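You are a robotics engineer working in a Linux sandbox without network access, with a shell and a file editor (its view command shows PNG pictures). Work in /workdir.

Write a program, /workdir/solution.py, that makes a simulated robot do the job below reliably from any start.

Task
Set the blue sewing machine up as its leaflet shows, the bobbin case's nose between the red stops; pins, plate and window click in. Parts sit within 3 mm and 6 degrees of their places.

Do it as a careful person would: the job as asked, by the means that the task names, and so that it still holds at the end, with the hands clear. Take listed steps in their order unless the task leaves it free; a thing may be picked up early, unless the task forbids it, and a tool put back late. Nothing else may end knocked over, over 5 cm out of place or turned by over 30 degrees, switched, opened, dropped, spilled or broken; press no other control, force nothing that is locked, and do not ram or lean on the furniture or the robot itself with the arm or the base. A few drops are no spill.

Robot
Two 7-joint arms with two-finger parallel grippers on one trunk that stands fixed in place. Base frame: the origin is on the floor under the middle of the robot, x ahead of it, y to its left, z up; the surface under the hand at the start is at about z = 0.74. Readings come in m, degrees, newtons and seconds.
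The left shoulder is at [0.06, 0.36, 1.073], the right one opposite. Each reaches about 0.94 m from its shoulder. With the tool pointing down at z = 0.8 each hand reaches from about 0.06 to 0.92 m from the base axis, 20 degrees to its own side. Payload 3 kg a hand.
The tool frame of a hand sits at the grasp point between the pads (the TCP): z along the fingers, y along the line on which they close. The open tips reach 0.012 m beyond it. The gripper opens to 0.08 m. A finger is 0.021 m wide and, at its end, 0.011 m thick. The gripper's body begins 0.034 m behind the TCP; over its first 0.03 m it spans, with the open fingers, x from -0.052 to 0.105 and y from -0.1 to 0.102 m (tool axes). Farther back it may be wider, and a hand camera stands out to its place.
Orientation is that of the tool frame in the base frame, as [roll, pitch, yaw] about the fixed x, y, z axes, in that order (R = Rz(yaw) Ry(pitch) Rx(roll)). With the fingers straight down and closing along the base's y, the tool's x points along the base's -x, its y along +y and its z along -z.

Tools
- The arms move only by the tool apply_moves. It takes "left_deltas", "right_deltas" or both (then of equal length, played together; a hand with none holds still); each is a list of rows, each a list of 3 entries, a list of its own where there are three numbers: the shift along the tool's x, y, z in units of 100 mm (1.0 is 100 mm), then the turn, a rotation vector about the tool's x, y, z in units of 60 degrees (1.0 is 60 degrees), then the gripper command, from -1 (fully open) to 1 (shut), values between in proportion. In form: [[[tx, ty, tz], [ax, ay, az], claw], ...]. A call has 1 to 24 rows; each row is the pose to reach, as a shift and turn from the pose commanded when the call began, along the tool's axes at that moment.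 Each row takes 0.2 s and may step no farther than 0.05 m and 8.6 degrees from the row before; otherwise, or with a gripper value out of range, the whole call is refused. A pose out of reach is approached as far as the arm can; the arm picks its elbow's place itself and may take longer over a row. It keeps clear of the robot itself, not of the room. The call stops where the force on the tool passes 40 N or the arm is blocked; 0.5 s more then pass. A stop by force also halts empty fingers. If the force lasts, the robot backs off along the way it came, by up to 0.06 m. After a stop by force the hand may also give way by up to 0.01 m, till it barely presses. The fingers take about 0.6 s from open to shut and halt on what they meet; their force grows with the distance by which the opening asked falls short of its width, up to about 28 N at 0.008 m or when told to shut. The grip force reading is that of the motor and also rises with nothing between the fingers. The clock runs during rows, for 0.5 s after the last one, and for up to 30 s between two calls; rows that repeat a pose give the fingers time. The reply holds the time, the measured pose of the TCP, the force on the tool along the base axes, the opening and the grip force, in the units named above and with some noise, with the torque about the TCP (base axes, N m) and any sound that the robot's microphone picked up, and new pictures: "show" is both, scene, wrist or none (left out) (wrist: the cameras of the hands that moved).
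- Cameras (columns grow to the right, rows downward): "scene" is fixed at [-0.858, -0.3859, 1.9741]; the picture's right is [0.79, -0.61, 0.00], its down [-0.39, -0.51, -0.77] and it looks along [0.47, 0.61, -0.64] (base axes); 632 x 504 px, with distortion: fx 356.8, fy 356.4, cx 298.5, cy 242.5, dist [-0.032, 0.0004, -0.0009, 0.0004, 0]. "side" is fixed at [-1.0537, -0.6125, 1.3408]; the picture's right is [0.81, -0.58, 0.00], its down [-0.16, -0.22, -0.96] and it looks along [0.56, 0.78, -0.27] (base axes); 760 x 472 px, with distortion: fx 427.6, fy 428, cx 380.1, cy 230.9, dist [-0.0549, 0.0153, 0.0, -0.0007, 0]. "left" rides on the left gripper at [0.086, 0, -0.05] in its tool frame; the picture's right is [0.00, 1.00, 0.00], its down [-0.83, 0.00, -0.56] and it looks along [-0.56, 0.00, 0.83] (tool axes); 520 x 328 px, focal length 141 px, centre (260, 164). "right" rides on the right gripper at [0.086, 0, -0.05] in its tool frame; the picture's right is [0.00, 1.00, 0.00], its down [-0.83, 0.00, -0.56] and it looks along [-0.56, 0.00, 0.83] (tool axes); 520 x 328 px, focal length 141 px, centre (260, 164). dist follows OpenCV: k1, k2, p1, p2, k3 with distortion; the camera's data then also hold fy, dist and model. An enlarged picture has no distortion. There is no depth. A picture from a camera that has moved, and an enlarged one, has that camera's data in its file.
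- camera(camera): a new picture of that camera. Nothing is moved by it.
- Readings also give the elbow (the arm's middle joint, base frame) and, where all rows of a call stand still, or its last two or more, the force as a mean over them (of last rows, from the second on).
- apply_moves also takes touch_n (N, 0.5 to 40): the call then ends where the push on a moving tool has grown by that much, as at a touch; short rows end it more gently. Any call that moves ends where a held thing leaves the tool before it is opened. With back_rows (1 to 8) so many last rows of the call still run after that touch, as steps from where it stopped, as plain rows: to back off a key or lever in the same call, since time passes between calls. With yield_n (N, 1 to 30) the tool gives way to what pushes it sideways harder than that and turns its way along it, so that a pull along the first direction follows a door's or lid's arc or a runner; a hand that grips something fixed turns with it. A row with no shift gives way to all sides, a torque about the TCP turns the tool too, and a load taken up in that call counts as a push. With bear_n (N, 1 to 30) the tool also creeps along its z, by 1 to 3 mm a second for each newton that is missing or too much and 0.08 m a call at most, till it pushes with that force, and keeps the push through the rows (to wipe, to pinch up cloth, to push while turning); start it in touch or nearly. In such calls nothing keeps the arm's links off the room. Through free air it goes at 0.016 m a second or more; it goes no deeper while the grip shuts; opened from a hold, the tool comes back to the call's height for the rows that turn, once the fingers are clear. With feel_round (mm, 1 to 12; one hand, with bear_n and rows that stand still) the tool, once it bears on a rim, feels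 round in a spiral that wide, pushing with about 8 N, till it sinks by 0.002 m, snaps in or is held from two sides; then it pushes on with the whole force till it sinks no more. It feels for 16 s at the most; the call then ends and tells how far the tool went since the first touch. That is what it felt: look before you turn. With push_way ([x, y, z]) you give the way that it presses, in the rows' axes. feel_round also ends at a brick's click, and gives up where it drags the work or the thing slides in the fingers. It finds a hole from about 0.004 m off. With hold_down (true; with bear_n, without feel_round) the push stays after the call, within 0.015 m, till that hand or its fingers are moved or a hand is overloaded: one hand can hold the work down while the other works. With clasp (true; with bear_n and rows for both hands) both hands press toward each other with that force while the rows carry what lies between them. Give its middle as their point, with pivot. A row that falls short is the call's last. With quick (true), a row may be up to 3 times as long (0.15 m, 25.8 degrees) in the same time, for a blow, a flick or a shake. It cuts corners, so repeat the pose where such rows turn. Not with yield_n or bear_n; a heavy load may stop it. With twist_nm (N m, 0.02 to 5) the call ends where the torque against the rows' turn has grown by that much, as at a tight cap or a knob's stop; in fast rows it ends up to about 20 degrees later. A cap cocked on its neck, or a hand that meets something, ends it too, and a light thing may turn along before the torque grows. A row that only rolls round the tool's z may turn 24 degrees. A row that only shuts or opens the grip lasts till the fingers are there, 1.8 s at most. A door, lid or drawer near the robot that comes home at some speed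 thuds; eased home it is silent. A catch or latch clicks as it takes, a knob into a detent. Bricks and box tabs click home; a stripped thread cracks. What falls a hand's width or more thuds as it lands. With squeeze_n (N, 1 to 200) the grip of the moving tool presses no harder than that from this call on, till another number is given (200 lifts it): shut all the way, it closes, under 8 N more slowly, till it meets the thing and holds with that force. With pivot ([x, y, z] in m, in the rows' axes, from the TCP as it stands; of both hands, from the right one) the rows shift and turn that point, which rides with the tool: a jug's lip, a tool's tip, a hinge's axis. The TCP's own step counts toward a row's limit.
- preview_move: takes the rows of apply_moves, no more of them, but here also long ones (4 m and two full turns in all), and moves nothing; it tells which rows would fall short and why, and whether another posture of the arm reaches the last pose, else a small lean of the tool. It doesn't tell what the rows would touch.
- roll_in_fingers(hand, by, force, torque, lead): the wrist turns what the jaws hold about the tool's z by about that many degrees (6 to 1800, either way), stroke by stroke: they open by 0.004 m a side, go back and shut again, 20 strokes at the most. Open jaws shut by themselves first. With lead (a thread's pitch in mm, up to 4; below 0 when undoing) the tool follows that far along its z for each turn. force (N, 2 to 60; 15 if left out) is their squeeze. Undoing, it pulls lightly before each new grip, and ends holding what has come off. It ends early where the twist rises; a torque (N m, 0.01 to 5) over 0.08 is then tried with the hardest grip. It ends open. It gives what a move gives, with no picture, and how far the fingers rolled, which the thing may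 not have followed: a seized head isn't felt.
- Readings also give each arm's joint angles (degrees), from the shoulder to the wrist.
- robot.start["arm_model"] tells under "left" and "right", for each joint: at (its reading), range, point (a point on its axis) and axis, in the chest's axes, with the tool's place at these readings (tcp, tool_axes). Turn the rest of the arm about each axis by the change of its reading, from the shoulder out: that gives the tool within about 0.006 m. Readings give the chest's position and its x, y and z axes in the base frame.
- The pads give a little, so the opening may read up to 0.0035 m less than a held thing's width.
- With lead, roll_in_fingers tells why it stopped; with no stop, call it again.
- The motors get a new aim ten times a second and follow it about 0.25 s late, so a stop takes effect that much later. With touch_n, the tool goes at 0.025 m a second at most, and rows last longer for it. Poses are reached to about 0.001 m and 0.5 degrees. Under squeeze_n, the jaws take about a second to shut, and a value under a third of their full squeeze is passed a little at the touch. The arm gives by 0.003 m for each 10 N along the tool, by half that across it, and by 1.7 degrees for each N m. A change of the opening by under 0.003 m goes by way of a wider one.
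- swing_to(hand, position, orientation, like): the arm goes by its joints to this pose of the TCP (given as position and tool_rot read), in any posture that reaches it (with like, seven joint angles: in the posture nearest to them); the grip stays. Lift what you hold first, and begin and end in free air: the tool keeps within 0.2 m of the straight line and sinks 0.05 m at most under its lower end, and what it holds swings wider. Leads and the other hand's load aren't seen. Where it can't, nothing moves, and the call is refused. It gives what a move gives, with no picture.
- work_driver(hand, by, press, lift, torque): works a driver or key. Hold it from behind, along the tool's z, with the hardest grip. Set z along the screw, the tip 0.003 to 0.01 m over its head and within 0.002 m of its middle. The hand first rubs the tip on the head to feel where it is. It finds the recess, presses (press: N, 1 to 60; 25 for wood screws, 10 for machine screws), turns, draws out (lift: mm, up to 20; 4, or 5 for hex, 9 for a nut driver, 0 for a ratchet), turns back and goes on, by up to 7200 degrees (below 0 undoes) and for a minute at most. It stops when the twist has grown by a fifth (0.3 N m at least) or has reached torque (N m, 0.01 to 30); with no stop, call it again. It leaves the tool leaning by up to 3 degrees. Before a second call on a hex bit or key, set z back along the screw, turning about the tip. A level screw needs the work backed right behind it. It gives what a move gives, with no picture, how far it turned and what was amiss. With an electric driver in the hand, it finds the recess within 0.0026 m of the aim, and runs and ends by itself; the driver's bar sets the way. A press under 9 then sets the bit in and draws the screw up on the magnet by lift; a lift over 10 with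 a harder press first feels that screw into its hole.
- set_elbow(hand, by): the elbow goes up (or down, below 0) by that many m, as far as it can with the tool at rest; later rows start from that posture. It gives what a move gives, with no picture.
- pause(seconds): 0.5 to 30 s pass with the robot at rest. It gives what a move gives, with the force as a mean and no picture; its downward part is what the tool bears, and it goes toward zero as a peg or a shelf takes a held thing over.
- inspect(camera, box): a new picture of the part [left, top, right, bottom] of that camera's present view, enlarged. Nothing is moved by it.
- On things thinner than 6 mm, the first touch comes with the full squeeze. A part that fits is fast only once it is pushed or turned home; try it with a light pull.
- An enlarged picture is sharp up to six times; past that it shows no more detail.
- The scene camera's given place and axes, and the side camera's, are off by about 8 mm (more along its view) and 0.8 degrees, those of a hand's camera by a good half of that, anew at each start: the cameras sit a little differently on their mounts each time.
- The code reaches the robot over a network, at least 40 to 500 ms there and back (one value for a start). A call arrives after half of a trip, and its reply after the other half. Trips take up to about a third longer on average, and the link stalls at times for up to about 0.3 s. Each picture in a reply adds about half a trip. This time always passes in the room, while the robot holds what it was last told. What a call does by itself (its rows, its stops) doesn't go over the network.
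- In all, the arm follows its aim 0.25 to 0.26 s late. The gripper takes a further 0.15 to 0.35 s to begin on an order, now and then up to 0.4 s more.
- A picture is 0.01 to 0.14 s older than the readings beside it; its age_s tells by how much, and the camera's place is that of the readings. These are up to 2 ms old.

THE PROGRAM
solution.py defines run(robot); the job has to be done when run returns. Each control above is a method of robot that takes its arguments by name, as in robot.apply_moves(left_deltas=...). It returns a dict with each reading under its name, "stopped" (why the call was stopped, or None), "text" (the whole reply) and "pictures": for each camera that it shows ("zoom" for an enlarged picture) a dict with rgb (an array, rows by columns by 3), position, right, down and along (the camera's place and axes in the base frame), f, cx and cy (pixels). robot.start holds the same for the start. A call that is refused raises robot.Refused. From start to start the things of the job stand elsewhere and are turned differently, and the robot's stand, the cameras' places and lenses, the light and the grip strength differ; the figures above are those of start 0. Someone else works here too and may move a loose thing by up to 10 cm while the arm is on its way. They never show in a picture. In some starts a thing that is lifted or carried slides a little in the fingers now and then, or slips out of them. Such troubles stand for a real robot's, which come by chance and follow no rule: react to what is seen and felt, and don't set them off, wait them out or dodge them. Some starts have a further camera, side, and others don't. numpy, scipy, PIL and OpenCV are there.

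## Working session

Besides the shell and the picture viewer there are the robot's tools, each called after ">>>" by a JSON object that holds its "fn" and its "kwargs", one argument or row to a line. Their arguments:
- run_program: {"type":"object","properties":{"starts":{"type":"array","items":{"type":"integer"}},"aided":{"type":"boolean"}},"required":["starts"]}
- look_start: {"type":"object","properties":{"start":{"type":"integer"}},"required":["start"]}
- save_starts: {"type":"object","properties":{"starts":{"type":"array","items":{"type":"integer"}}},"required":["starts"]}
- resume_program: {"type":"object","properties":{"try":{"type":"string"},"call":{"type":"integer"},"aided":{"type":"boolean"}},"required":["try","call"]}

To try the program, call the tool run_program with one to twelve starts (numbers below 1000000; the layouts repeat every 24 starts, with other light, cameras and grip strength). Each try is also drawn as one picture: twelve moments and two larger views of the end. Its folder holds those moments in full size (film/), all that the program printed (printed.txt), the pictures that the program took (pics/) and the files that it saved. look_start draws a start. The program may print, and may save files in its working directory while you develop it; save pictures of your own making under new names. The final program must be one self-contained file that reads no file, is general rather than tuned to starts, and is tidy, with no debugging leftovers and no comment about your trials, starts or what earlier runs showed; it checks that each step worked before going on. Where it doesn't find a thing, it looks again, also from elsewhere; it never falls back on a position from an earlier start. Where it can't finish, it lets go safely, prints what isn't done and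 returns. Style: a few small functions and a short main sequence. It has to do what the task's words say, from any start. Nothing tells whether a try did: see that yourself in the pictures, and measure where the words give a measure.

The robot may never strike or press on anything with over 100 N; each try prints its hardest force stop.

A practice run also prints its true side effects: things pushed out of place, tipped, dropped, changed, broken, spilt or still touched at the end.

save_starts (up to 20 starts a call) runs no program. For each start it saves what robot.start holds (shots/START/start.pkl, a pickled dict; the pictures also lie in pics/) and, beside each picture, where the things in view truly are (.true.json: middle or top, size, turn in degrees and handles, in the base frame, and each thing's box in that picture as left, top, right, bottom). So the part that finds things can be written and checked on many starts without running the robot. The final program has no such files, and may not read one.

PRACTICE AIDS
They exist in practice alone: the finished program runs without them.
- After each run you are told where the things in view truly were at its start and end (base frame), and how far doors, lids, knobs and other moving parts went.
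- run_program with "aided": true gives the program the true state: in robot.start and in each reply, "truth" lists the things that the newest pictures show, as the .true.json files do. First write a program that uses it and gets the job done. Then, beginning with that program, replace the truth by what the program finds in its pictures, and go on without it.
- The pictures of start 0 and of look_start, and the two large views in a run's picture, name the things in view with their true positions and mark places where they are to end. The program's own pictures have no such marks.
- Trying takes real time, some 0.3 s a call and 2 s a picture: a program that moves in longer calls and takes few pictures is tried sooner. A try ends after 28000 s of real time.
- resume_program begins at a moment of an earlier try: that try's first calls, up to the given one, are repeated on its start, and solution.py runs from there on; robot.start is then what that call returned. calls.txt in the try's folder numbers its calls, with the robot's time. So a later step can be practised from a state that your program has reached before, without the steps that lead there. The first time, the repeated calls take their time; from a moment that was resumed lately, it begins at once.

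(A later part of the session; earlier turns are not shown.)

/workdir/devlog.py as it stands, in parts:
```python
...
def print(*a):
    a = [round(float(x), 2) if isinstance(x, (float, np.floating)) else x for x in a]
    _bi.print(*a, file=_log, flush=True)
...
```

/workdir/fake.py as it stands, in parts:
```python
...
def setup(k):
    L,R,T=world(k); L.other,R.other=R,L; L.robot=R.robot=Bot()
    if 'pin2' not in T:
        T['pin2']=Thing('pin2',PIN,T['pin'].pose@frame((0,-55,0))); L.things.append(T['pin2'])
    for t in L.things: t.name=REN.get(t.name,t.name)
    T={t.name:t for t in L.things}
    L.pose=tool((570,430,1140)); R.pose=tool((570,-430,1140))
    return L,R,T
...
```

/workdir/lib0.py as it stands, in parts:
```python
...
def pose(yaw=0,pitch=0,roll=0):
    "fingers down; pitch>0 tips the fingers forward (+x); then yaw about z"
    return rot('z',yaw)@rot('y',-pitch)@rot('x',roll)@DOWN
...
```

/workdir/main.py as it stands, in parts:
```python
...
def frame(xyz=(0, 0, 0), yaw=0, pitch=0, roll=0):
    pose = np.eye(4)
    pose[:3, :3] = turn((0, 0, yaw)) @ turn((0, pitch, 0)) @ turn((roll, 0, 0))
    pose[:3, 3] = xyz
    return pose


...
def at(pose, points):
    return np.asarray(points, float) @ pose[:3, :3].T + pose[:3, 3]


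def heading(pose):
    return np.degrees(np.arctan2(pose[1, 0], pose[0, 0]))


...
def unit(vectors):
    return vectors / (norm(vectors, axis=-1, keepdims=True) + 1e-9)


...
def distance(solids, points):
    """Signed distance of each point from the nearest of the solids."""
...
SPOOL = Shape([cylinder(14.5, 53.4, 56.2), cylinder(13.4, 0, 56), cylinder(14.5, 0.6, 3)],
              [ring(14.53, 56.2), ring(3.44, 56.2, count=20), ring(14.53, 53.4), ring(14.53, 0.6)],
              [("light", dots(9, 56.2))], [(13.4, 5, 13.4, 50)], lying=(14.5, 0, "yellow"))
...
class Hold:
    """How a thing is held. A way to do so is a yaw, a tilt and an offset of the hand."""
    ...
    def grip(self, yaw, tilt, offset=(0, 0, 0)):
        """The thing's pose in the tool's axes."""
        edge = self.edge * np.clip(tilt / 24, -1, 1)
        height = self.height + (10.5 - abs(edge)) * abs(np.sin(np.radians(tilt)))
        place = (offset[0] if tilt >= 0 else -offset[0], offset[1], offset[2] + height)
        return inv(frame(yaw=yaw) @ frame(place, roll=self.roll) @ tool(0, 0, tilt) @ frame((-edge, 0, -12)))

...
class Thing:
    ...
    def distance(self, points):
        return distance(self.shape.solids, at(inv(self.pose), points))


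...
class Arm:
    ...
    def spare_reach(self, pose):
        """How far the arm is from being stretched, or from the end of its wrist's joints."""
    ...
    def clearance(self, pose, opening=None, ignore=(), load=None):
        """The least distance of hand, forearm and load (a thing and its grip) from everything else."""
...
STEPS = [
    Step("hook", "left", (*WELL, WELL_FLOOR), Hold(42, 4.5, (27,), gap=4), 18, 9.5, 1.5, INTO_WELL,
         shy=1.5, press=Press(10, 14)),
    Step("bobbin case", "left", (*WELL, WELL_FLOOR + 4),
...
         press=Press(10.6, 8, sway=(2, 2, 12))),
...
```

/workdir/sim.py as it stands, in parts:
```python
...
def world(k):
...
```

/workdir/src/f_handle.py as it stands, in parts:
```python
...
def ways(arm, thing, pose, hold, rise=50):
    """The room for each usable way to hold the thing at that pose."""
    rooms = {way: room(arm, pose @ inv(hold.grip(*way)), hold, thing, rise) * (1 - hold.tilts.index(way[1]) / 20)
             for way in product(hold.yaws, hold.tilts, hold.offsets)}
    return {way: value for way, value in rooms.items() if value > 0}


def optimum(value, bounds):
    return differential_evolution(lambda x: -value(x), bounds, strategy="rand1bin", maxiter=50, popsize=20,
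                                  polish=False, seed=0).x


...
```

```bash
cd /workdir && cat src/g_steps.py src/h_main.py && cat devlog.py d1.py drop.py build.sh dr.sh sm.sh lg.sh ed.py fake.py
```

```text
# ---------------------------------------------------------------- the steps

@dataclass
class Step:
    """How one part is fitted."""
    name: str
    side: str
    seat: tuple           # in the machine's axes
    hold: Hold
    entry: float          # how high above the seat the part must come in
    leave: float          # and where the fingers let it go,
    gap: float            # opening this far a side
    ways: tuple = ()      # the ways to hold it there; if none are given, any that have room
    lean: float = 0       # of the part as it goes in
    shy: float = 0        # how far toward the robot it keeps on the way in
    press: Press = None
    clicks: bool = False
    inside: str = ""      # the part on which it is centred


INTO_WELL, CAMERA_UP = ((0, 27, (0, 0, 0)),), (-35, -27, -45)
ON_FELT = MACHINE_TOP + 4
PIN_BY_TOP = Hold(6, 79, (40, 30), gap=8)
PIN_BY_FOOT = Hold(6, 26, (60,), offsets=((5, 0, 0),))
LYING_PIN = Hold(6, 70, (90, -90), offsets=((2.2, 0, 0),), edge=0)
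PIN_PRESS = Press(94, tilt=10, sway=(1, 1, 0))
FELT_BY_RIM = Hold(46, 0.3, (0, -5, -10), gap=4)
STEPS = [
    Step("hook", "left", (*WELL, WELL_FLOOR), Hold(42, 4.5, (27,), gap=4), 18, 9.5, 1.5, INTO_WELL,
         shy=1.5, press=Press(10, 14)),
    Step("bobbin case", "left", (*WELL, WELL_FLOOR + 4),
         Hold(30, 4.3, (27,), tuple(a + b for a in (0, 180) for b in range(-45, 46, 15)), gap=4, edge=5), 11, 3.2, 2.5, INTO_WELL,
         press=Press(10.6, 8, sway=(2, 2, 12))),
    Step("wound bobbin", "left", (*WELL, WELL_FLOOR + 6.8), Hold(20.4, 3.8, (27,), edge=5), 11, 4.3, 3, INTO_WELL,
         press=Press(11.2), inside="bobbin case"),
    # One finger goes into the plate's hole, the other onto its short edge.
    Step("plate", "left", (*WELL, LEDGE), Hold(25, 0.5, (27,), (0, 180), ((0, 28, 0), (0, -28, 0)), 4), 9, 5.3, 2,
         ((0, 27, (0, 28, 0)), (0, 27, (0, -28, 0))), press=Press(5, 36, sway=(2.5, 1.5, 0)), clicks=True),
    Step("window", "left", (*WELL, LEDGE + 2.5), Hold(22, 3, (27,), (0, 180), edge=5), 6, 2.5, 4, INTO_WELL,
         press=Press(10, tilt=33), clicks=True),
    # The attachment leans forward, or the hand would meet the machine's arm.
    Step("attachment", "left", (*PEGS, BASE_TOP + 1.7), Hold(42.3, 42.6, (0, 10), (90, 270), ((30, 0, 0), (40, 0, 0))),
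         14, 6, 12, ((270, 10, (40, 0, 0)), (270, 0, (30, 0, 0))), lean=10, press=Press(51.9)),
    Step("right pin", "right", (*RIGHT_HOLE, MACHINE_TOP - 18), PIN_BY_FOOT, 21, 3, 6, press=PIN_PRESS, clicks=True),
    Step("left pin", "right", (*LEFT_HOLE, MACHINE_TOP - 18), PIN_BY_FOOT, 21, 3, 6, press=PIN_PRESS, clicks=True),
    Step("left felt", "right", (*LEFT_HOLE, MACHINE_TOP), FELT_BY_RIM, 79, 35, 4),
    Step("right felt", "right", (*RIGHT_HOLE, MACHINE_TOP), FELT_BY_RIM, 79, 35, 4),
    Step("spool", "right", (*RIGHT_HOLE, ON_FELT), Hold(27, 30, CAMERA_UP), 75, 1, 4),
    Step("cone", "right", (*LEFT_HOLE, ON_FELT), Hold(28, 75, CAMERA_UP), 75, 1, 4),
    Step("bare bobbin", "right", (*WINDER, MACHINE_TOP + 2.8), Hold(20.4, 2.4, CAMERA_UP), 19, 1, 4,
         press=Press(12, 10, yaw=60, sway=(1, 1, 0))),
    Step("spool holder", "right", (*RIGHT_HOLE, ON_FELT + 56.5), Hold(16, 3.9, CAMERA_UP), 18.5, 1, 4)]


def ways_in(arm, part, step, seat, hold):
    """The ways in which the arm can hold the part as it goes to its seat."""
    return dict.fromkeys(step.ways, 12) or ways(arm, part, raised(seat, step.leave + 8), hold,
                                                step.entry + 10 - step.leave)


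def take_pin(arm, pin, step, seat):
    """The handier hand takes the pin by its top. If that is the other hand, this one takes it over near its foot."""
    _, helper, by_top = handiest(arm.other, pin, LYING_PIN if is_lying(pin.pose) else PIN_BY_TOP)
    there = ways_in(arm, pin, step, seat, by_top) if helper is arm else ways(helper, pin, pin.pose, by_top)
    if not pick(helper, pin, by_top, there):
        raise Trouble(f"neither hand can get at the {pin.name}")
    if helper is not arm:
        there = ways_in(arm, pin, step, seat, step.hold)
        hand_over(helper, step.hold, step.hold.grip(*max(there, key=there.get)))


def bring(arm, part, step, seat):
    """Fetches the part and lets it go at its seat."""
    if part.shape is PIN:
        take_pin(arm, part, step, seat)
    else:
        fetch(arm, part, step.hold, ways_in(arm, part, step, seat, step.hold))
    lower(arm, seat @ frame((-step.lean / 10, 0, 0), pitch=-step.lean), step.entry, step.leave, step.shy)
    let_go(arm, seat, step.gap, max(step.entry, part.shape.height) - step.hold.height - step.leave + 12)


def is_at(part, seat, within):
    """Whether the part is that near to its seat, and turned like it."""
    period = part.shape.period
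    error = (heading(inv(seat) @ part.pose) + period / 2) % period - period / 2 if period else 0
    x, y, z = (part.pose - seat)[:3, 3]
    return max(np.hypot(x, y), abs(z) / 3, abs(error) / 4) < within and not is_lying(part.pose)


def finish(arm, part, step, seat, clicks):
    """Makes sure that the part is home, by pressing on it, by a look or both."""
    if step.press and not (step.clicks and arm.clicks > clicks):
        press(arm, part, seat, step.press, clicks + step.clicks)
        part.pose = seat
    if part.shape is CASE:
        arm.reach(lookout(arm.pose, part))
    if part.shape is CASE or not step.press:
        look_at(arm, part, 5)
        if not is_at(part, seat, 2):
            raise Trouble(f"the {part.name} does not sit right")


# ---------------------------------------------------------------- the main sequence

def set_aside(arm):
    """Sets the held thing down on a free place of the table; a pin is laid down."""
    posture = frame(yaw=heading(arm.held.pose))
    if arm.held.shape is PIN:
        posture = raised(PIN.postures[1], 14) @ frame(yaw=-bearing(arm.grip))
    for place, yaw in product(islice(free_places(arm.things, arm.held, posture), 8), (0, 45, -45, 90, -90, 180)):
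        place = arm.held.shape.turned(place, yaw)
        hand = place @ inv(arm.grip)
        if arm.clearance(hand) > 2 and arm.travel(raised(hand, 25), [hand]):
            return put_down(arm, place)
    raise Trouble(f"there is no place to set the {arm.held.name} down")


def withdraw(arm):
    """Empties the hand and parks it."""
    if arm.held and arm.width < 2:
        arm.held = None
    for _ in range(5):
        if arm.clearance(arm.pose) < 6 and arm.clearance(raised(arm.pose, 20)) >= arm.clearance(arm.pose) - 1:
            arm.touch(raised(arm.pose, 20), 8, 4)
    if arm.held:
        set_aside(arm)
    arm.park()


def carry_out(arm, part, step, seat):
    """Does one step. If something goes wrong, finds the part anew and tries again."""
    clicks, refit = arm.clicks, False
    for _ in range(5):
        try:
            if refit or not is_at(part, seat, 4 if step.press else 2):
                refit = False
                bring(arm, part, step, seat)
            refit = True
            return finish(arm, part, step, seat, clicks)
        except Trouble as trouble:
            print(f"Trying again: {trouble}.")
            withdraw(arm), withdraw(arm.other)
            find_again(arm, part, seat)
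    raise Trouble(f"the {part.name} could not be fitted")


def seat_of(step, parts):
    seat = parts["machine"].pose @ frame(step.seat)
    return moved(seat, (parts[step.inside].pose - seat)[:3, 3] * (1, 1, 0)) if step.inside else seat


def run(robot):
    things, steps = [], list(STEPS)
    arms = {side: Arm(robot, side, things) for side in ("left", "right")}
    arms["left"].other, arms["right"].other = arms["right"], arms["left"]
    try:
        parts = find_parts(arms["left"], arms["right"])
        for step in STEPS:
            carry_out(arms[step.side], parts[step.name], step, seat_of(step, parts))
            steps.remove(step)
    except Trouble as trouble:
        print(f"Stopped: {trouble}. Not fitted: {', '.join(step.name for step in steps)}.")
    for arm in arms.values():
        try:
            withdraw(arm)
        except Trouble as trouble:
            print(f"The {arm.side} hand stays where it is: {trouble}.")
import pickle as _pk, time as _time, builtins as _bi, traceback as _tb
np.set_printoptions(suppress=True, linewidth=170, precision=2)
_log = open('log.txt', 'w')
def print(*a):
    a = [round(float(x), 2) if isinstance(x, (float, np.floating)) else x for x in a]
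    _bi.print(*a, file=_log, flush=True)
    if str(a[0]).startswith(('Stopped', 'The ')): _bi.print(*a)
class Spy:
    "logs every picture with its readings"
    def __init__(s, r, n=0): s.r, s.n, s.start, s.Refused, s.last = r, n, r.start, r.Refused, r.start
    def __getattr__(s, name):
        def call(**kw):
            rep = getattr(s.r, name)(**kw); s.n += 1
            if 'left_position' in rep: s.last = rep
            for k, p in rep.get('pictures', {}).items():
                arm = ARMS.get(kw.get('camera', k))
                extra = dict(mount=arm.mount, things={t.name: t.pose for t in arm.things}, held=arm.held and arm.held.name) if arm else {}
                _pk.dump(dict(p, cam=kw.get('camera', k), rep={a: b for a, b in s.last.items() if a != 'pictures'}, truth=rep.get('truth'), **extra), open(f'p{s.n:04d}.pkl', 'wb'))
                print(f'   [{s.n}] pic')
            note = ' / '.join(l for l in rep['text'].split('\n') if not l.startswith(('clock', 'left_', 'right_', 'chest', 'left joints', 'right joints', 'truth', 'stops so far')))
            if name not in ('inspect', 'camera') and note and not (name == 'preview_move' and 'short' not in note): print(f'   [{s.n}] ' + note.replace('the force on the tool changed by as much as was asked', 'touch').split('; the commanded')[0][:200])
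            return rep
        return call
ARMS = {}
_init = Arm.__init__
def _new(self, robot, side, things): _init(self, robot, side, things); ARMS[side] = self
Arm.__init__ = _new
def dump(name):
    left, right = ARMS['left'], ARMS['right']; robot = left.robot
    left.robot = right.robot = None
    _pk.dump((left, right, robot.n), open(f"ck_{name.replace(' ', '')}.pkl", "wb"))
    left.robot = right.robot = robot
    print(f"== {name}: call {robot.n}, clock {robot.last['clock']:.0f}, cpu {_time.process_time():.0f}")
def restore(path, robot):
    left, right, n = _pk.load(open(path, "rb"))
    robot = Spy(robot, n)
    for arm in left, right: arm.robot = robot; arm.note(robot.start); ARMS[arm.side] = arm
    return left, right, {t.name: t for t in left.things}
import sys as _sys, types as _types
_m = _sys.modules.setdefault('sol', _types.ModuleType('sol'))
for _c in (Arm, Thing, Shape, Hold): _c.__module__ = 'sol'; setattr(_m, _c.__name__, _c)
SHAPES = {k: v for k, v in globals().items() if isinstance(v, Shape)}
Shape.__reduce__ = lambda s: (_shape, ([k for k, v in SHAPES.items() if v is s][0],))
def _shape(k): return SHAPES[k]
_shape.__module__ = 'sol'; _m._shape = _shape
_carry_out, _run = carry_out, run
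def carry_out(arm, part, *a):
    dump(part.name); _carry_out(arm, part, *a)
def run(robot):
    _run(Spy(robot)); dump('end')
def resume(robot, run, name, last=None):
    left, right, T = restore(f"/workdir/runs/{run}/ck_{name.replace(' ', '')}.pkl", robot)
    names = [s.name for s in STEPS]
    try:
        for step in STEPS[names.index(name):names.index(last) + 1 if last else None]:
            carry_out(ARMS[step.side], T[step.name], step, seat_of(step, T))
    except Trouble as trouble: print('Stopped:', trouble)
    withdraw(left); withdraw(right); dump('end')
import os, random
_R = random.Random(int(1e4 * abs(np.sum(np.array([0.1])))))
TODO, SEEN = set(), {}
_go = Arm.go
def _drop_go(self, *waypoints, step=35):
    if self.held and self.held.name in TODO and _R.random() < (0.25 if len(waypoints) == 1 else 0.65):
        t = self.held; TODO.discard(t.name)
        poses = self.between([self.pose, *waypoints], step); poses += poses[-1:] * 5
        n = _R.randrange(0, len(poses) - 5)
        if n > 18: self.play(poses[:n - 18]); poses, n = poses[n - 18:], 18
        rows = self.rows(poses[:n + 5])
        for r in rows[self.side + '_deltas'][n:]: r[2] = float(np.clip(1 - (self.width + 5) / 40, -1, 1))
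        self.note(self.robot.apply_moves(**rows, show='none')); self.held = None
        self.robot.pause(seconds=1); self.set_opening(0); SEEN.clear()
        print('DROP', t.name, at(inv(self.things[0].pose), t.pose[:3, 3]).round())
        self.robot.camera(camera='scene')
        raise Trouble(f"the {t.name} slipped out of the fingers")
    _go(self, *waypoints, step=step)
Arm.go = _drop_go
_getattr = Spy.__getattr__
def _ga(s, name):
    f = _getattr(s, name)
    def call(**kw):
        rep = f(**kw)
        if rep.get('pictures'):
            for x in rep.get('truth') or []: SEEN[x['name'], x.get('id', round(x['centre'][0], 2) if 'felt' in x['name'] or x['name'] == 'spool pin' else 0)] = x
        return rep
    return call
Spy.__getattr__ = _ga
KEY = {'hook': 'rotary', 'plate': 'hook plate', 'spool': 'thread spool', 'holder': 'holder', 'pin': 'spool pin'}
_find_again = find_again
def find_again(arm, thing, seat):
    try: _find_again(arm, thing, seat)
    finally:
        M = inv(arm.things[0].pose); last = thing.name.split()[-1]; key = thing.name if last == 'bobbin' else KEY.get(last, last)
        print('FOUND', thing.name, None if thing.pose is None else (at(M, thing.middle).round().tolist(), round(np.degrees(np.arccos(np.clip(thing.pose[2, 2], -1, 1))))),
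              'TRUE', [(at(M, 1000 * np.array(x['centre'])).round().tolist(), x.get('tilt')) for (n, _), x in SEEN.items() if key in n and 'block' not in n])
_carry2 = carry_out
def carry_out(arm, part, step, seat):
    _R.seed(int(arm.robot.start['left_position'][0] * 1e4) + len(part.name) * 977 + SEED + sum(map(ord, part.name)))
    if not WHICH or part.name in WHICH: TODO.add(part.name)
    try: _carry2(arm, part, step, seat)
    except Trouble as trouble:
        print('Stopped:', trouble)
        if part.pose is None: part.pose = raised(seat, -2000)
        for a in (arm, arm.other):
            try: withdraw(a)
            except Trouble as trouble: print('Stopped:', trouble); raise
SEED, WHICH = 0, ()
#!/bin/bash
cd /workdir; cat src/*.py > main.py; cat main.py ${@} > solution.py; python3 -m py_compile solution.py
#!/bin/bash
for d in runs/$1*; do echo "-- $d"; grep -E "^(DROP|FOUND|Stopped|Trying|Traceback)" $d/log.txt | grep -v slipped | sed -E 's/Trying again: /  !/; s/\.0//g; s/np.float64//g; s/FOUND [a-z ]+/ F/; s/the (left |right |wound |bare |bobbin |spool )?[a-z]+\.$//' | awk '/^DROP/{n=0} {if(n++<'${N:-5}' || /^Stopped/)print}' | cut -c1-${W:-130}; done
#!/bin/bash
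# sm.sh run : one line per step
python3 - "$@" <<'P'
import sys,re,glob
for d in sorted(glob.glob(f'/workdir/runs/{sys.argv[1]}*'),key=lambda d:int(d.split('start')[1])):
    print('--',d.split('/')[-1])
    t=open(d+'/log.txt').read()
    for part in re.split(r'^== ',t,flags=re.M)[1:]:
        L=part.split('\n'); name=L[0].split(':')[0]; call=re.search(r'call (\d+), clock (\d+)',L[0]); o=f'{name[-9:]:9s} {call[1]:>3s} '
        for l in L[1:]:
            n=[round(float(x),1) for x in re.findall(r'-?\d+\.?\d*',l)]
            if l.startswith('  measure'): o+=f'm{np3(n)} ' if 0 else f'm({n[0]:g},{n[1]:g},{n[2]:g};{n[3]:g};{l.split()[-1]}) '
            elif l.startswith('  held'): o+=f'h({n[1]:g}>{n[2]:g};{n[4]:g},{n[5]:g},{n[6]:g}) '
            elif l.startswith('  lowered'): o+=f'L({n[0]:g},{n[1]:g},{n[2]:g}) '
            elif l.startswith('  pressed'): o+=f'P({n[2]:g}) '
            elif l.startswith('  put down'): o+='PUT '
            elif l.startswith(('Trying','Stopped')): o+='!!'+l.split(': ',1)[1][:60]+' '
            elif l.startswith('spot'): o+='s'+' '.join(l.split()[-4:])+' '
            if 'heard' in l: o+=l.split('heard: ')[1].split(' /')[0].upper()+' '
            if 'N' in l and 'passed' in l: o+='FORCE '
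        print(o)
P
#!/bin/bash
# lg.sh run from [to] : part of a log without the noise
awk -v a="== $2" -v b="== ${3:-zzzz}" 'index($0,a)==1{p=1} index($0,b)==1{p=0} p' runs/$1/log.txt | grep -v -E "^ +\[[0-9]+\] (stopped in row [0-9]+ \([a-z]+ hand\): touch)$" | awk '/^ +\[[0-9]+\] pic$/{printf "%s", $1; next} {print}' | cut -c1-${W:-170}
def sub(p,*pairs):
    p='/workdir/'+p; s=open(p).read()
    for a,b in zip(pairs[::2],pairs[1::2]):
        assert a in s,(p,a); s=s.replace(a,b)
    open(p,'w').write(s)
def redef(p,name,new):
    "replaces a top-level function (or method, if new is indented)"
    import re
    p='/workdir/'+p; s=open(p).read(); ind=re.match(' *',name).group()
    m=re.search(r'^'+ind+r'def '+name.strip()+r'\(.*?(?=\n+'+ind+r'\S|\n+\S|\n*\Z)',s,re.S|re.M); assert m,name
    open(p,'w').write(s[:m.start()]+new.strip('\n')+s[m.end():])
"planner-only dry runs: fake.py layouts..."
from sim import *
import sys,time,os
from multiprocessing import Pool
REN={'case':'bobbin case','wound':'wound bobbin','bare':'bare bobbin','holder':'spool holder','felt':'left felt','felt2':'right felt','pin':'left pin','pin2':'right pin','block':'pin block'}
class Bot:
    start=S0
    def preview_move(s,**k): return {'text':''}
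    def swing_to(s,**k): return None
LOG=[]; OUT=[]
def play(self,poses,**o):
    for P in poses:
        if self.held:
            M=self.things[0].pose; a=self.pose[:3,3]; LOG.append((norm(P[:3,3]-a),*at(inv(M),(P@self.grip)[:3,3])))
        self.pose=P
    if self.held: self.held.pose=self.pose@self.grip
    self.width=max(self.opening,self.held.w if self.held else 0)
def close_on(arm,thing,hold,grip): arm.opening=0; thing.w=arm.width=hold.width-1; arm.held,arm.grip=thing,inv(arm.pose)@thing.pose
def finish(arm,part,step,seat,clicks): part.pose=seat
_note=Arm.note
def note(self,r):
    if r is None: self.pose=tool((570,430*self.sign,TABLE+400)); OUT.append('swing')
    else: _note(self,r)
def find_again(arm,thing,seat): raise Trouble('again')
Arm.play=play; Arm.note=note; Arm.is_twisted=lambda s:False
main.close_on=close_on; main.finish=finish; main.look_at=lambda *a:None; main.check_grip=lambda *a:None; main.find_again=find_again
def pr(*a):
    if len(a)>2 and str(a[2])=='way': OUT.append(f'{a[1][0]}{a[3][0]}/{a[3][1]:.0f}:{a[4]:.0f}')
    if 'shove' in str(a[0]): OUT.append(f'S{a[1]:.0f}{a[2].round().astype(int).tolist()}')
    if str(a[0]).startswith('Trying'): OUT.append('!!'+a[0][13:])
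main.print=pr
def setup(k):
    L,R,T=world(k); L.other,R.other=R,L; L.robot=R.robot=Bot()
    if 'pin2' not in T:
        T['pin2']=Thing('pin2',PIN,T['pin'].pose@frame((0,-55,0))); L.things.append(T['pin2'])
    for t in L.things: t.name=REN.get(t.name,t.name)
    T={t.name:t for t in L.things}
    L.pose=tool((570,430,1140)); R.pose=tool((570,-430,1140))
    return L,R,T
def one(k):
    L,R,T=setup(k); lines=[]; t0=time.process_time()
    for st in STEPS:
        if os.environ.get('ONLY') and st.name not in os.environ['ONLY'].split(','):
            T[st.name].pose=T['machine'].pose@frame(st.seat); continue
        LOG.clear(); OUT.clear(); seat=T['machine'].pose@frame(st.seat)
        try: main.carry_out(L if st.side=='left' else R,T[st.name],st,seat)
        except Trouble as e:
            OUT.append('FAIL'); T[st.name].pose=seat
            for a in L,R: a.held=None; a.pose=tool((570,430*a.sign,1140))
        g=np.array(LOG) if LOG else np.zeros((1,4))
        lines.append(f"{st.name[-9:]:9s} len {g[:,0].sum():4.0f} high {g[g[:,3]>130,0].sum():4.0f} zmax {g[:,3].max():3.0f} xmin {g[:,1].min():4.0f} "+' '.join(OUT))
    return f'-- {k} cpu {time.process_time()-t0:.0f}\n'+'\n'.join(lines)
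if __name__=='__main__':
    with Pool(2) as P:
        for r in P.imap(one,[int(a) for a in sys.argv[1:]]): print(r)
```

```bash
cd /workdir && cat sim.py && cat t45.py && python3 - <<'P'
from sim import *
for k in range(24):
    L,R,T=world(k); M=T['machine'].pose
    s=T['spool'].pose[:3,3]
    far=sorted(((norm(t.pose[:3,3]-L.shoulder),n) for n,t in T.items() if n not in('machine','leaflet','tray')),reverse=True)[:2]
    print(k,M[:2,3].round(),round(heading(M)),'spool',s.round()[:2],at(inv(M),s).round()[:2],'dL',round(norm(s+(0,0,45)-L.shoulder)),'dR',round(norm(s+(0,0,45)-R.shoulder)),L.shoulder.round(),[(round(d),n) for d,n in far])
P
```

```text
"offline layouts for the planner"
from dbg import *
import main
S0=pickle.load(open('/workdir/shots/0/start.pkl','rb'))
class Fake: start=S0
NM={'rotary hook':('hook',HOOK),'bobbin case':('case',CASE),'wound bobbin':('wound',WOUND_BOBBIN),'bare bobbin':('bare',BARE_BOBBIN),'flat-bed attachment':('attachment',ATTACHMENT),'sewing cone':('cone',CONE),'thread spool':('spool',SPOOL),'spool holder':('holder',HOLDER),'hook plate':('plate',PLATE),'spool pin':('pin',PIN),'spool felt':('felt',FELT),'bobbin window':('window',WINDOW)}
def world(k):
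    m,th=LAY[k]; M=frame((*np.array(m)*1000,740))
    things=[Thing('machine',MACHINE,M),Thing('leaflet',LEAFLET,M)]; T={t.name:t for t in things}
    for t in th:
        n,s=NM[t['name']]
        if n in T: n+='2'
        c=np.array(t['centre'][:2])*1000; P=frame((*c,t['foot_top_z'][0]*1000),t['yaw']+90)
        if s is CASE: P=P@frame((-5.5,0,0)) 
        T[n]=Thing(n,s,P); things.append(T[n])
    p=T['plate'].pose
    T['tray']=Thing('tray',TRAY,frame(p[:3,3]-(0,0,13)-90*p[:3,1]*np.sign(p[1,1]),heading(p))); things.append(T['tray'])
    a=T['pin'].pose
    T['block']=Thing('block',PIN_BLOCK,a@frame((0,-27.5,-6)) if 'pin2' not in T else frame((a[:3,3]+T['pin2'].pose[:3,3])/2-(0,0,6),heading(a))); things.append(T['block'])
    return Arm(Fake,'left',things),Arm(Fake,'right',things),T
from fake import *
def one(a):
    k,ang,z0,h,tilt=a
    L,R,T=setup(k); c=T['cone']; t=T['spool']; M=T['machine'].pose; hold=Hold(28,h,(tilt,))
    for st in STEPS[:10]: T[st.name].pose=M@frame(st.seat)
    R.held,R.grip=c,hold.grip(0,tilt); out=[]
    u=np.array([np.cos(np.radians(ang)),np.sin(np.radians(ang)),0]); p=t.pose[:3,3].copy()
    while True:
        start=frame(p-38*u,ang); stroke=40*u
        def hand(x): return start@frame((0,0,z0+norm(x[1:])/3),0,*x[1:])@frame(yaw=x[0])@inv(R.grip)
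        def parts(x): return [f(moved(hand(x),s)) for s in (0,stroke) for f in (R.spare_reach,lambda H:R.clearance(H,28,[t]))]
        def value(x):
            r=min(R.spare_reach(moved(hand(x),s)) for s in (0,stroke))
            return r-50 if r<-15 else min(parts(x))
        b=optimum(value,[(0,360),(-25,0),(-30,30)]); out.append(f'{value(b):.0f}{b.round().astype(int).tolist()}')
        p=p+35*u
        if (p-M[:3,3])[1]>200: break
    return f'{a} '+' '.join(out)
if __name__=='__main__':
    with Pool(2) as P:
        for r in P.imap(one,[(k,*o) for o in ((95,4,86,-15),(95,14,86,-15),(95,14,86,0),(110,14,86,-15),(95,14,86,-27)) for k in (1,4,18)]): print(r)
0 [ 658. -200.] 0 spool [712.  15.] [ 54. 215.] dL 792 dR 805 [  60.  360. 1073.] [(902, 'pin2'), (894, 'block')]
1 [ 658. -300.] 0 spool [ 831. -129.] [173. 171.] dL 957 dR 855 [  60.  360. 1073.] [(972, 'spool'), (869, 'pin2')]
2 [ 658. -200.] 0 spool [514.  -9.] [-144.  191.] dL 652 dR 642 [  60.  360. 1073.] [(891, 'pin2'), (889, 'block')]
3 [ 658. -150.] 0 spool [678.  70.] [ 20. 220.] dL 741 dR 806 [  60.  360. 1073.] [(865, 'pin2'), (849, 'block')]
4 [ 658. -200.] 0 spool [790. -59.] [132. 141.] dL 890 dR 841 [  60.  360. 1073.] [(905, 'spool'), (849, 'pin2')]
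5 [ 708. -250.] 0 spool [699. -13.] [ -9. 237.] dL 794 dR 782 [  60.  360. 1073.] [(921, 'pin2'), (911, 'block')]
6 [ 758. -150.] 0 spool [697.  58.] [-61. 208.] dL 762 dR 815 [  60.  360. 1073.] [(915, 'block'), (914, 'pin2')]
7 [ 708. -200.] 0 spool [758.   5.] [ 50. 205.] dL 834 dR 839 [  60.  360. 1073.] [(878, 'pin'), (876, 'block')]
8 [ 658. -150.] 0 spool [634. 101.] [-24. 251.] dL 693 dR 791 [  60.  360. 1073.] [(841, 'block'), (841, 'pin2')]
9 [ 658. -200.] 0 spool [502. -30.] [-156.  170.] dL 656 dR 622 [  60.  360. 1073.] [(879, 'pin2'), (865, 'block')]
10 [ 708. -150.] 0 spool [567. 141.] [-141.  291.] dL 623 dR 769 [  60.  360. 1073.] [(872, 'pin2'), (870, 'block')]
11 [ 658. -200.] 0 spool [733.  69.] [ 75. 269.] dL 788 dR 849 [  60.  360. 1073.] [(861, 'pin2'), (859, 'block')]
12 [ 708. -200.] 0 spool [857. -95.] [149. 105.] dL 962 dR 888 [  60.  360. 1073.] [(976, 'spool'), (899, 'pin2')]
13 [ 658. -250.] 0 spool [526. -25.] [-132.  225.] dL 670 dR 642 [  60.  360. 1073.] [(892, 'pin2'), (882, 'block')]
14 [ 708. -250.] 0 spool [848. 135.] [140. 385.] dL 869 dR 974 [  60.  360. 1073.] [(965, 'block'), (958, 'pin')]
15 [ 658. -300.] 0 spool [735. -67.] [ 77. 233.] dL 849 dR 790 [  60.  360. 1073.] [(907, 'pin2'), (900, 'block')]
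16 [ 658. -250.] 0 spool [819. -90.] [161. 160.] dL 928 dR 856 [  60.  360. 1073.] [(943, 'spool'), (884, 'pin2')]
17 [ 658. -300.] 0 spool [ 807. -130.] [149. 170.] dL 939 dR 833 [  60.  360. 1073.] [(954, 'spool'), (892, 'pin2')]
18 [ 658. -250.] 0 spool [ 809. -136.] [151. 114.] dL 944 dR 833 [  60.  360. 1073.] [(958, 'spool'), (862, 'pin2')]
19 [ 658. -300.] 0 spool [532. -51.] [-126.  249.] dL 689 dR 633 [  60.  360. 1073.] [(903, 'pin2'), (886, 'block')]
20 [ 658. -200.] 0 spool [585.  70.] [-73. 270.] dL 665 dR 737 [  60.  360. 1073.] [(847, 'pin2'), (841, 'block')]
21 [ 658. -300.] 0 spool [795.  51.] [137. 351.] dL 848 dR 890 [  60.  360. 1073.] [(965, 'pin2'), (946, 'block')]
22 [ 708. -200.] 0 spool [549. -13.] [-159.  187.] dL 679 dR 665 [  60.  360. 1073.] [(913, 'pin2'), (912, 'block')]
23 [ 758. -200.] 0 spool [662. 149.] [-96. 349.] dL 700 dR 839 [  60.  360. 1073.] [(937, 'pin'), (934, 'block')]
```

```bash
cd /workdir && ./build.sh && cat > t46.py <<'P'
from fake import *
def one(a):
    k,goal,z0,h,tilt=a
    L,R,T=setup(k); c=T['cone']; t=T['spool']; M=T['machine'].pose; hold=Hold(28,h,(tilt,))
    R.held,R.grip=c,hold.grip(0,tilt); out=[]
    p=t.pose[:3,3].copy(); g=at(M,(*goal,0)); u=unit(g-p); ang=np.degrees(np.arctan2(u[1],u[0])); D=norm(g-p)
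    for d in np.linspace(-8,D,4):
        start=frame(p+(d-34)*u,ang)
        def hand(x): return start@frame((0,0,z0),0,*x[1:])@frame(yaw=x[0])@inv(R.grip)
        def value(x):
            r=R.spare_reach(hand(x))
            return r-50 if r<-15 else min(r,R.clearance(hand(x),28,[t]) )
        b=optimum(value,[(0,360),(-30,10),(-30,30)]); out.append(f'{value(b):.0f}{b.round().astype(int).tolist()}')
    near=sorted((round(o.distance(np.linspace(p,g,9)+(0,0,5)).min()-14),n) for n,o in T.items() if o not in(t,))[:2]
    return f'{a} '+' '.join(out)+str(near)
if __name__=='__main__':
    with Pool(2) as P:
        for r in P.imap(one,[(k,*o) for o in (((135,225),24,86,-15),((135,225),24,86,0)) for k in (1,4,12,16,17,18)]): print(r)
P
OMP_NUM_THREADS=1 python3 t46.py
```

```text
(1, (135, 225), 24, 86, -15) 17[22, -13, -4] 19[41, -1, 4] 22[44, -5, 4] 28[83, 10, 9][(30, 'pin block'), (50, 'right pin')]
(4, (135, 225), 24, 86, -15) 18[92, -14, 18] 19[89, -14, 16] 17[92, -14, 14] 8[106, -16, 15][(16, 'pin block'), (21, 'machine')]
(12, (135, 225), 24, 86, -15) 11[83, -10, 4] 7[83, -14, 4] 3[84, -16, 4] -3[123, 9, -4][(29, 'pin block'), (31, 'machine')]
(16, (135, 225), 24, 86, -15) 20[48, -11, 3] 18[49, -16, 3] 18[82, 2, 7] 8[39, -29, 4][(-19, 'pin block'), (-8, 'right pin')]
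(17, (135, 225), 24, 86, -15) 25[59, -14, 8] 23[75, 2, 10] 23[74, -4, 10] 24[106, 10, 9][(14, 'pin block'), (32, 'right pin')]
(18, (135, 225), 24, 86, -15) 28[71, -4, 10] 26[77, -8, 10] 21[69, -16, 11] 16[111, 10, 6][(2, 'pin block'), (22, 'right pin')]
(1, (135, 225), 24, 86, 0) 21[63, -4, -9] 23[50, 6, -3] 22[54, -1, -4] 21[86, 8, 0][(30, 'pin block'), (50, 'right pin')]
(4, (135, 225), 24, 86, 0) 16[90, -22, 10] 15[84, -22, 9] 12[92, -22, 7] 10[92, -22, 6][(16, 'pin block'), (21, 'machine')]
(12, (135, 225), 24, 86, 0) 8[84, -20, -5] 5[82, -22, -4] 0[79, -23, -4] -3[151, 10, -15][(29, 'pin block'), (31, 'machine')]
(16, (135, 225), 24, 86, 0) 25[59, -5, -6] 23[75, -10, -5] 20[65, -15, -5] 9[54, -24, -3][(-19, 'pin block'), (-8, 'right pin')]
(17, (135, 225), 24, 86, 0) 27[75, -13, -1] 25[76, -15, 0] 23[76, -18, 0] 20[76, -19, 1][(14, 'pin block'), (32, 'right pin')]
(18, (135, 225), 24, 86, 0) 28[81, -14, 1] 24[80, -16, 2] 20[82, -18, 2] 16[82, -20, 2][(2, 'pin block'), (22, 'right pin')]
```

```bash
cd /workdir && cat > t47.py <<'P'
from fake import *
def one(k):
    L,R,T=setup(k); t=T['spool']; M=T['machine'].pose; p0=at(inv(M),t.pose[:3,3])
    for st in STEPS[:10]: T[st.name].pose=M@frame(st.seat)
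    T['cone'].pose=M@frame((-110,215,0))
    hold=Hold(27,42,(0,15,-15,27,40,50,60)); out=[f'-- {k} {p0.round()} block {at(inv(M),T["pin block"].pose[:3,3]).round()} {heading(T["pin block"].pose):.0f}']
    for x in range(170,60,-15):
        s=f'{x:4d} '
        for y in range(170,300,15):
            P=M@frame((x,y,0)); t.pose=P
            c=min(o.distance(at(P,SPOOL.points)).min() for o in T.values() if o is not t)
            s+='  ##  ' if c<2 else '%2d/%-2d '%tuple(max(ways(a,t,P,hold).values(),default=0) for a in (L,R))
        out.append(s)
    return '\n'.join(out)
if __name__=='__main__':
    print('     '+' '.join(f'{y:4d} ' for y in range(170,300,15)))
    with Pool(2) as P:
        for r in P.imap(one,(1,4,12,16,17,18)): print(r)
P
OMP_NUM_THREADS=1 python3 t47.py
```

```text
      170   185   200   215   230   245   260   275   290 
-- 1 [173. 171.   0.] block [116. 318.   0.] 3
 170  0/0   0/0   0/0   1/0   3/3   6/6   7/7   8/9   9/9  
 155  0/0   0/0   0/0   1/1   3/1   5/5   9/9    ##    ##  
 140  0/0   0/0   3/0   3/1   4/4   8/8    ##    ##    ##  
 125  0/0   0/0   3/3   4/5   6/6   8/8    ##    ##    ##  
 110   ##   2/0   3/3   6/5   9/8  10/9    ##    ##    ##  
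  95   ##   4/3   7/4   8/6   9/8  10/10   ##    ##    ##  
  80   ##   3/3   9/4  10/8  10/9  11/11 11/11   ##    ##  
  65   ##   6/3   9/5  10/8  11/9  11/11 11/11 11/12   ##  
-- 4 [132. 141.   0.] block [133. 304.   0.] 0
 170  0/0   0/0   3/0   4/0   5/0   9/0    ##    ##    ##  
 155  0/0   1/0   3/0   6/0   7/0    ##    ##    ##    ##  
 140  3/0   3/0   5/0   8/0   9/0    ##    ##    ##    ##  
 125  1/0   3/0   7/0  10/0  10/0    ##    ##    ##    ##  
 110   ##   3/0   9/0  10/0  11/0    ##    ##    ##    ##  
  95   ##   3/0   9/0  11/0  11/0  11/5  11/7  12/9  12/9  
  80   ##   8/0   9/1  11/4  11/5  12/6  12/7  12/9  12/10 
  65   ##   9/0   9/5  11/6  11/9  12/8    ##    ##    ##  
-- 12 [149. 105.   0.] block [149. 317.   0.] -11
 170  0/0   0/0   0/0   0/0   4/0   6/0    ##    ##    ##  
 155  0/0   0/0   0/0   2/0   5/0   7/0    ##    ##    ##  
 140  0/0   0/0   0/0   2/0   6/0   8/0    ##    ##    ##  
 125  0/0   2/0   4/0   5/0   8/0   9/0    ##    ##    ##  
 110   ##   0/0   6/0   7/0   9/0   9/0    ##    ##    ##  
  95   ##   4/0   8/0   9/0   9/0  10/0  10/0  11/5  11/5  
  80   ##   6/0   9/0   9/0  10/0  11/0    ##    ##    ##  
  65   ##   8/0   9/0  10/0  11/4  11/5    ##    ##    ##  
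-- 16 [161. 160.   0.] block [134. 262.   0.] -2
 170  0/0   0/0   0/0   3/0    ##    ##    ##    ##    ##  
 155  0/0   0/0    ##    ##    ##    ##    ##    ##    ##  
 140  0/0   0/0    ##    ##    ##    ##    ##    ##    ##  
 125  1/0   3/0    ##    ##    ##    ##    ##    ##    ##  
 110   ##   3/0    ##    ##    ##    ##    ##    ##    ##  
  95   ##   3/1   9/2    ##    ##    ##  11/8  11/10 11/10 
  80   ##   9/2   9/1  10/7  11/8  11/9  11/10   ##    ##  
  65   ##   9/2   9/5  11/7  11/9  11/10 12/10   ##    ##  
-- 17 [149. 170.   0.] block [137. 302.   0.] 0
 170  0/0   0/0   0/0   1/0   4/4    ##    ##    ##    ##  
 155  0/0   0/0   0/0   1/1   3/1    ##    ##    ##    ##  
 140  0/0   0/0   3/0   3/1   7/4    ##    ##    ##    ##  
 125  0/0   0/0   3/3   4/5   9/6    ##    ##    ##    ##  
 110   ##   4/4   7/4   8/5   9/8    ##    ##    ##    ##  
  95   ##   3/2   9/4   9/6   9/8  10/10 10/10 11/11 11/11 
  80   ##   7/2   9/4  10/8  10/9  11/11 11/11 11/11   ##  
  65   ##   9/3   9/5  10/8  11/9  11/11 11/11 11/12   ##  
-- 18 [151. 114.   0.] block [118. 290.   0.] 3
 170  0/0   0/0   0/0   3/0   4/0   6/4   9/6   9/5   9/6  
 155  0/0   0/0   3/0   3/0   4/0    ##    ##    ##    ##  
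 140  0/0   0/0   3/0   5/0    ##    ##    ##    ##    ##  
 125  1/0   3/0   4/0   7/1    ##    ##    ##    ##    ##  
 110   ##   3/0   6/0   9/3    ##    ##    ##    ##    ##  
  95   ##   3/1   8/2  10/6    ##    ##    ##    ##    ##  
  80   ##   3/2   9/1  10/7  11/8  11/9  11/10 11/11 12/11 
  65   ##   8/2   9/5  11/7    ##    ##    ##    ##    ##  
```

```bash
cd /workdir && grep -h -A14 "^== cone" runs/040*/log.txt | grep -E "width|held" | head; grep -h -B2 -A28 "DROP right pin\|DROP left pin" runs/044_start21/log.txt | grep -v " pic$" | cut -c1-200 | head -70
```

```text
  width 27.7
  held 26.9 agree 0.87 0.94 shift 0 [ 0.19 -0.21  0.05] [0.09 0.05 0.  ]
  width 19.2
  width 26.6
  held 26.6 agree 0.55 0.82 shift 0 [ 0.72  0.02 -1.16] [0. 1. 0.]
  width 27.0
  held 27.0 agree 0.84 0.92 shift 0 [ 0.26 -0.63 -0.58] [-0.33 -0.09  0.  ]
  width 27.6
  held 27.6 agree 0.91 0.91 shift 0 [0. 0. 0.] [-0.  0. -0.]
   [630] hardest press of base, trunk or arm so far: 43 N
   [631] hardest press of base, trunk or arm so far: 43 N
DROP right pin [137. 168. 163.]
Trying again: the right pin slipped out of the fingers.
   [633] hardest press of base, trunk or arm so far: 43 N
   [635] hardest press of base, trunk or arm so far: 43 N
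   [636] hardest press of base, trunk or arm so far: 43 N
   [638] hardest press of base, trunk or arm so far: 43 N
spot right pin 0.55 (array([894.,   3., 745.]), np.True_)
FOUND right pin ([232.0, 256.0, 4.0], 91) TRUE [([150.0, 228.0, 53.0], 0), ([158.0, 169.0, 69.0], 0)]
Trying again: neither hand can get at the right pin.
   [641] hardest press of base, trunk or arm so far: 43 N
   [643] hardest press of base, trunk or arm so far: 43 N
spot right pin 0.54 (array([893., -15., 745.]), np.True_)
FOUND right pin ([236.0, 237.0, 4.0], 91) TRUE [([150.0, 228.0, 53.0], 0), ([158.0, 169.0, 69.0], 0)]
Trying again: neither hand can get at the right pin.
   [646] hardest press of base, trunk or arm so far: 43 N
   [648] hardest press of base, trunk or arm so far: 43 N
spot right pin 0.7 (array([1054., -113.,  745.]), np.True_)
FOUND right pin ([349.0, 188.0, 4.0], 91) TRUE [([150.0, 228.0, 53.0], 0), ([158.0, 169.0, 69.0], 0)]
Trying again: neither hand can get at the right pin.
   [651] hardest press of base, trunk or arm so far: 43 N
   [653] hardest press of base, trunk or arm so far: 43 N
spot right pin 0.65 (array([892., -15., 745.]), np.True_)
FOUND right pin ([234.0, 238.0, 4.0], 91) TRUE [([150.0, 228.0, 53.0], 0), ([158.0, 169.0, 69.0], 0)]
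Trying again: neither hand can get at the right pin.
--
   [673] hardest press of base, trunk or arm so far: 43 N
   [674] hardest press of base, trunk or arm so far: 43 N
DROP left pin [-90. 255. 189.]
Trying again: the left pin slipped out of the fingers.
   [676] hardest press of base, trunk or arm so far: 43 N
   [677] hardest press of base, trunk or arm so far: 43 N
   [679] hardest press of base, trunk or arm so far: 43 N
   [680] hardest press of base, trunk or arm so far: 43 N
   [682] hardest press of base, trunk or arm so far: 43 N
spot left pin 0.75 (array([564., -32., 745.]), np.True_)
FOUND left pin ([-112.0, 311.0, 4.0], 91) TRUE [([-112.0, 310.0, 4.0], 91), ([158.0, 169.0, 69.0], 0)]
   [685] hardest press of base, trunk or arm so far: 43 N
   [687] hardest press of base, trunk or arm so far: 43 N
  left way (180, -90, (2.2, 0, 0)) 11.4 (180, -90, (2.2, 0, 0)) 11.4
  measure left pin [-0.16 -0.96  0.  ] 0.0 0.81
   [690] hardest press of base, trunk or arm so far: 43 N
   [691] hardest press of base, trunk or arm so far: 43 N
   [692] hardest press of base, trunk or arm so far: 43 N
  width 4.4
   [693] hardest press of base, trunk or arm so far: 43 N
Trying again: the left hand has no clear way to [ 568.  -39. 1010.].
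   [695] hardest press of base, trunk or arm so far: 43 N
   [697] hardest press of base, trunk or arm so far: 43 N
  held 4.4 agree 0.49 0.62 shift 0 [1.13 1.62 1.58] [-0.27 -0.47  0.  ]
   [699] hardest press of base, trunk or arm so far: 43 N
   [700] hardest press of base, trunk or arm so far: 43 N
  put down [ 0.57  0.52 -3.05]
```

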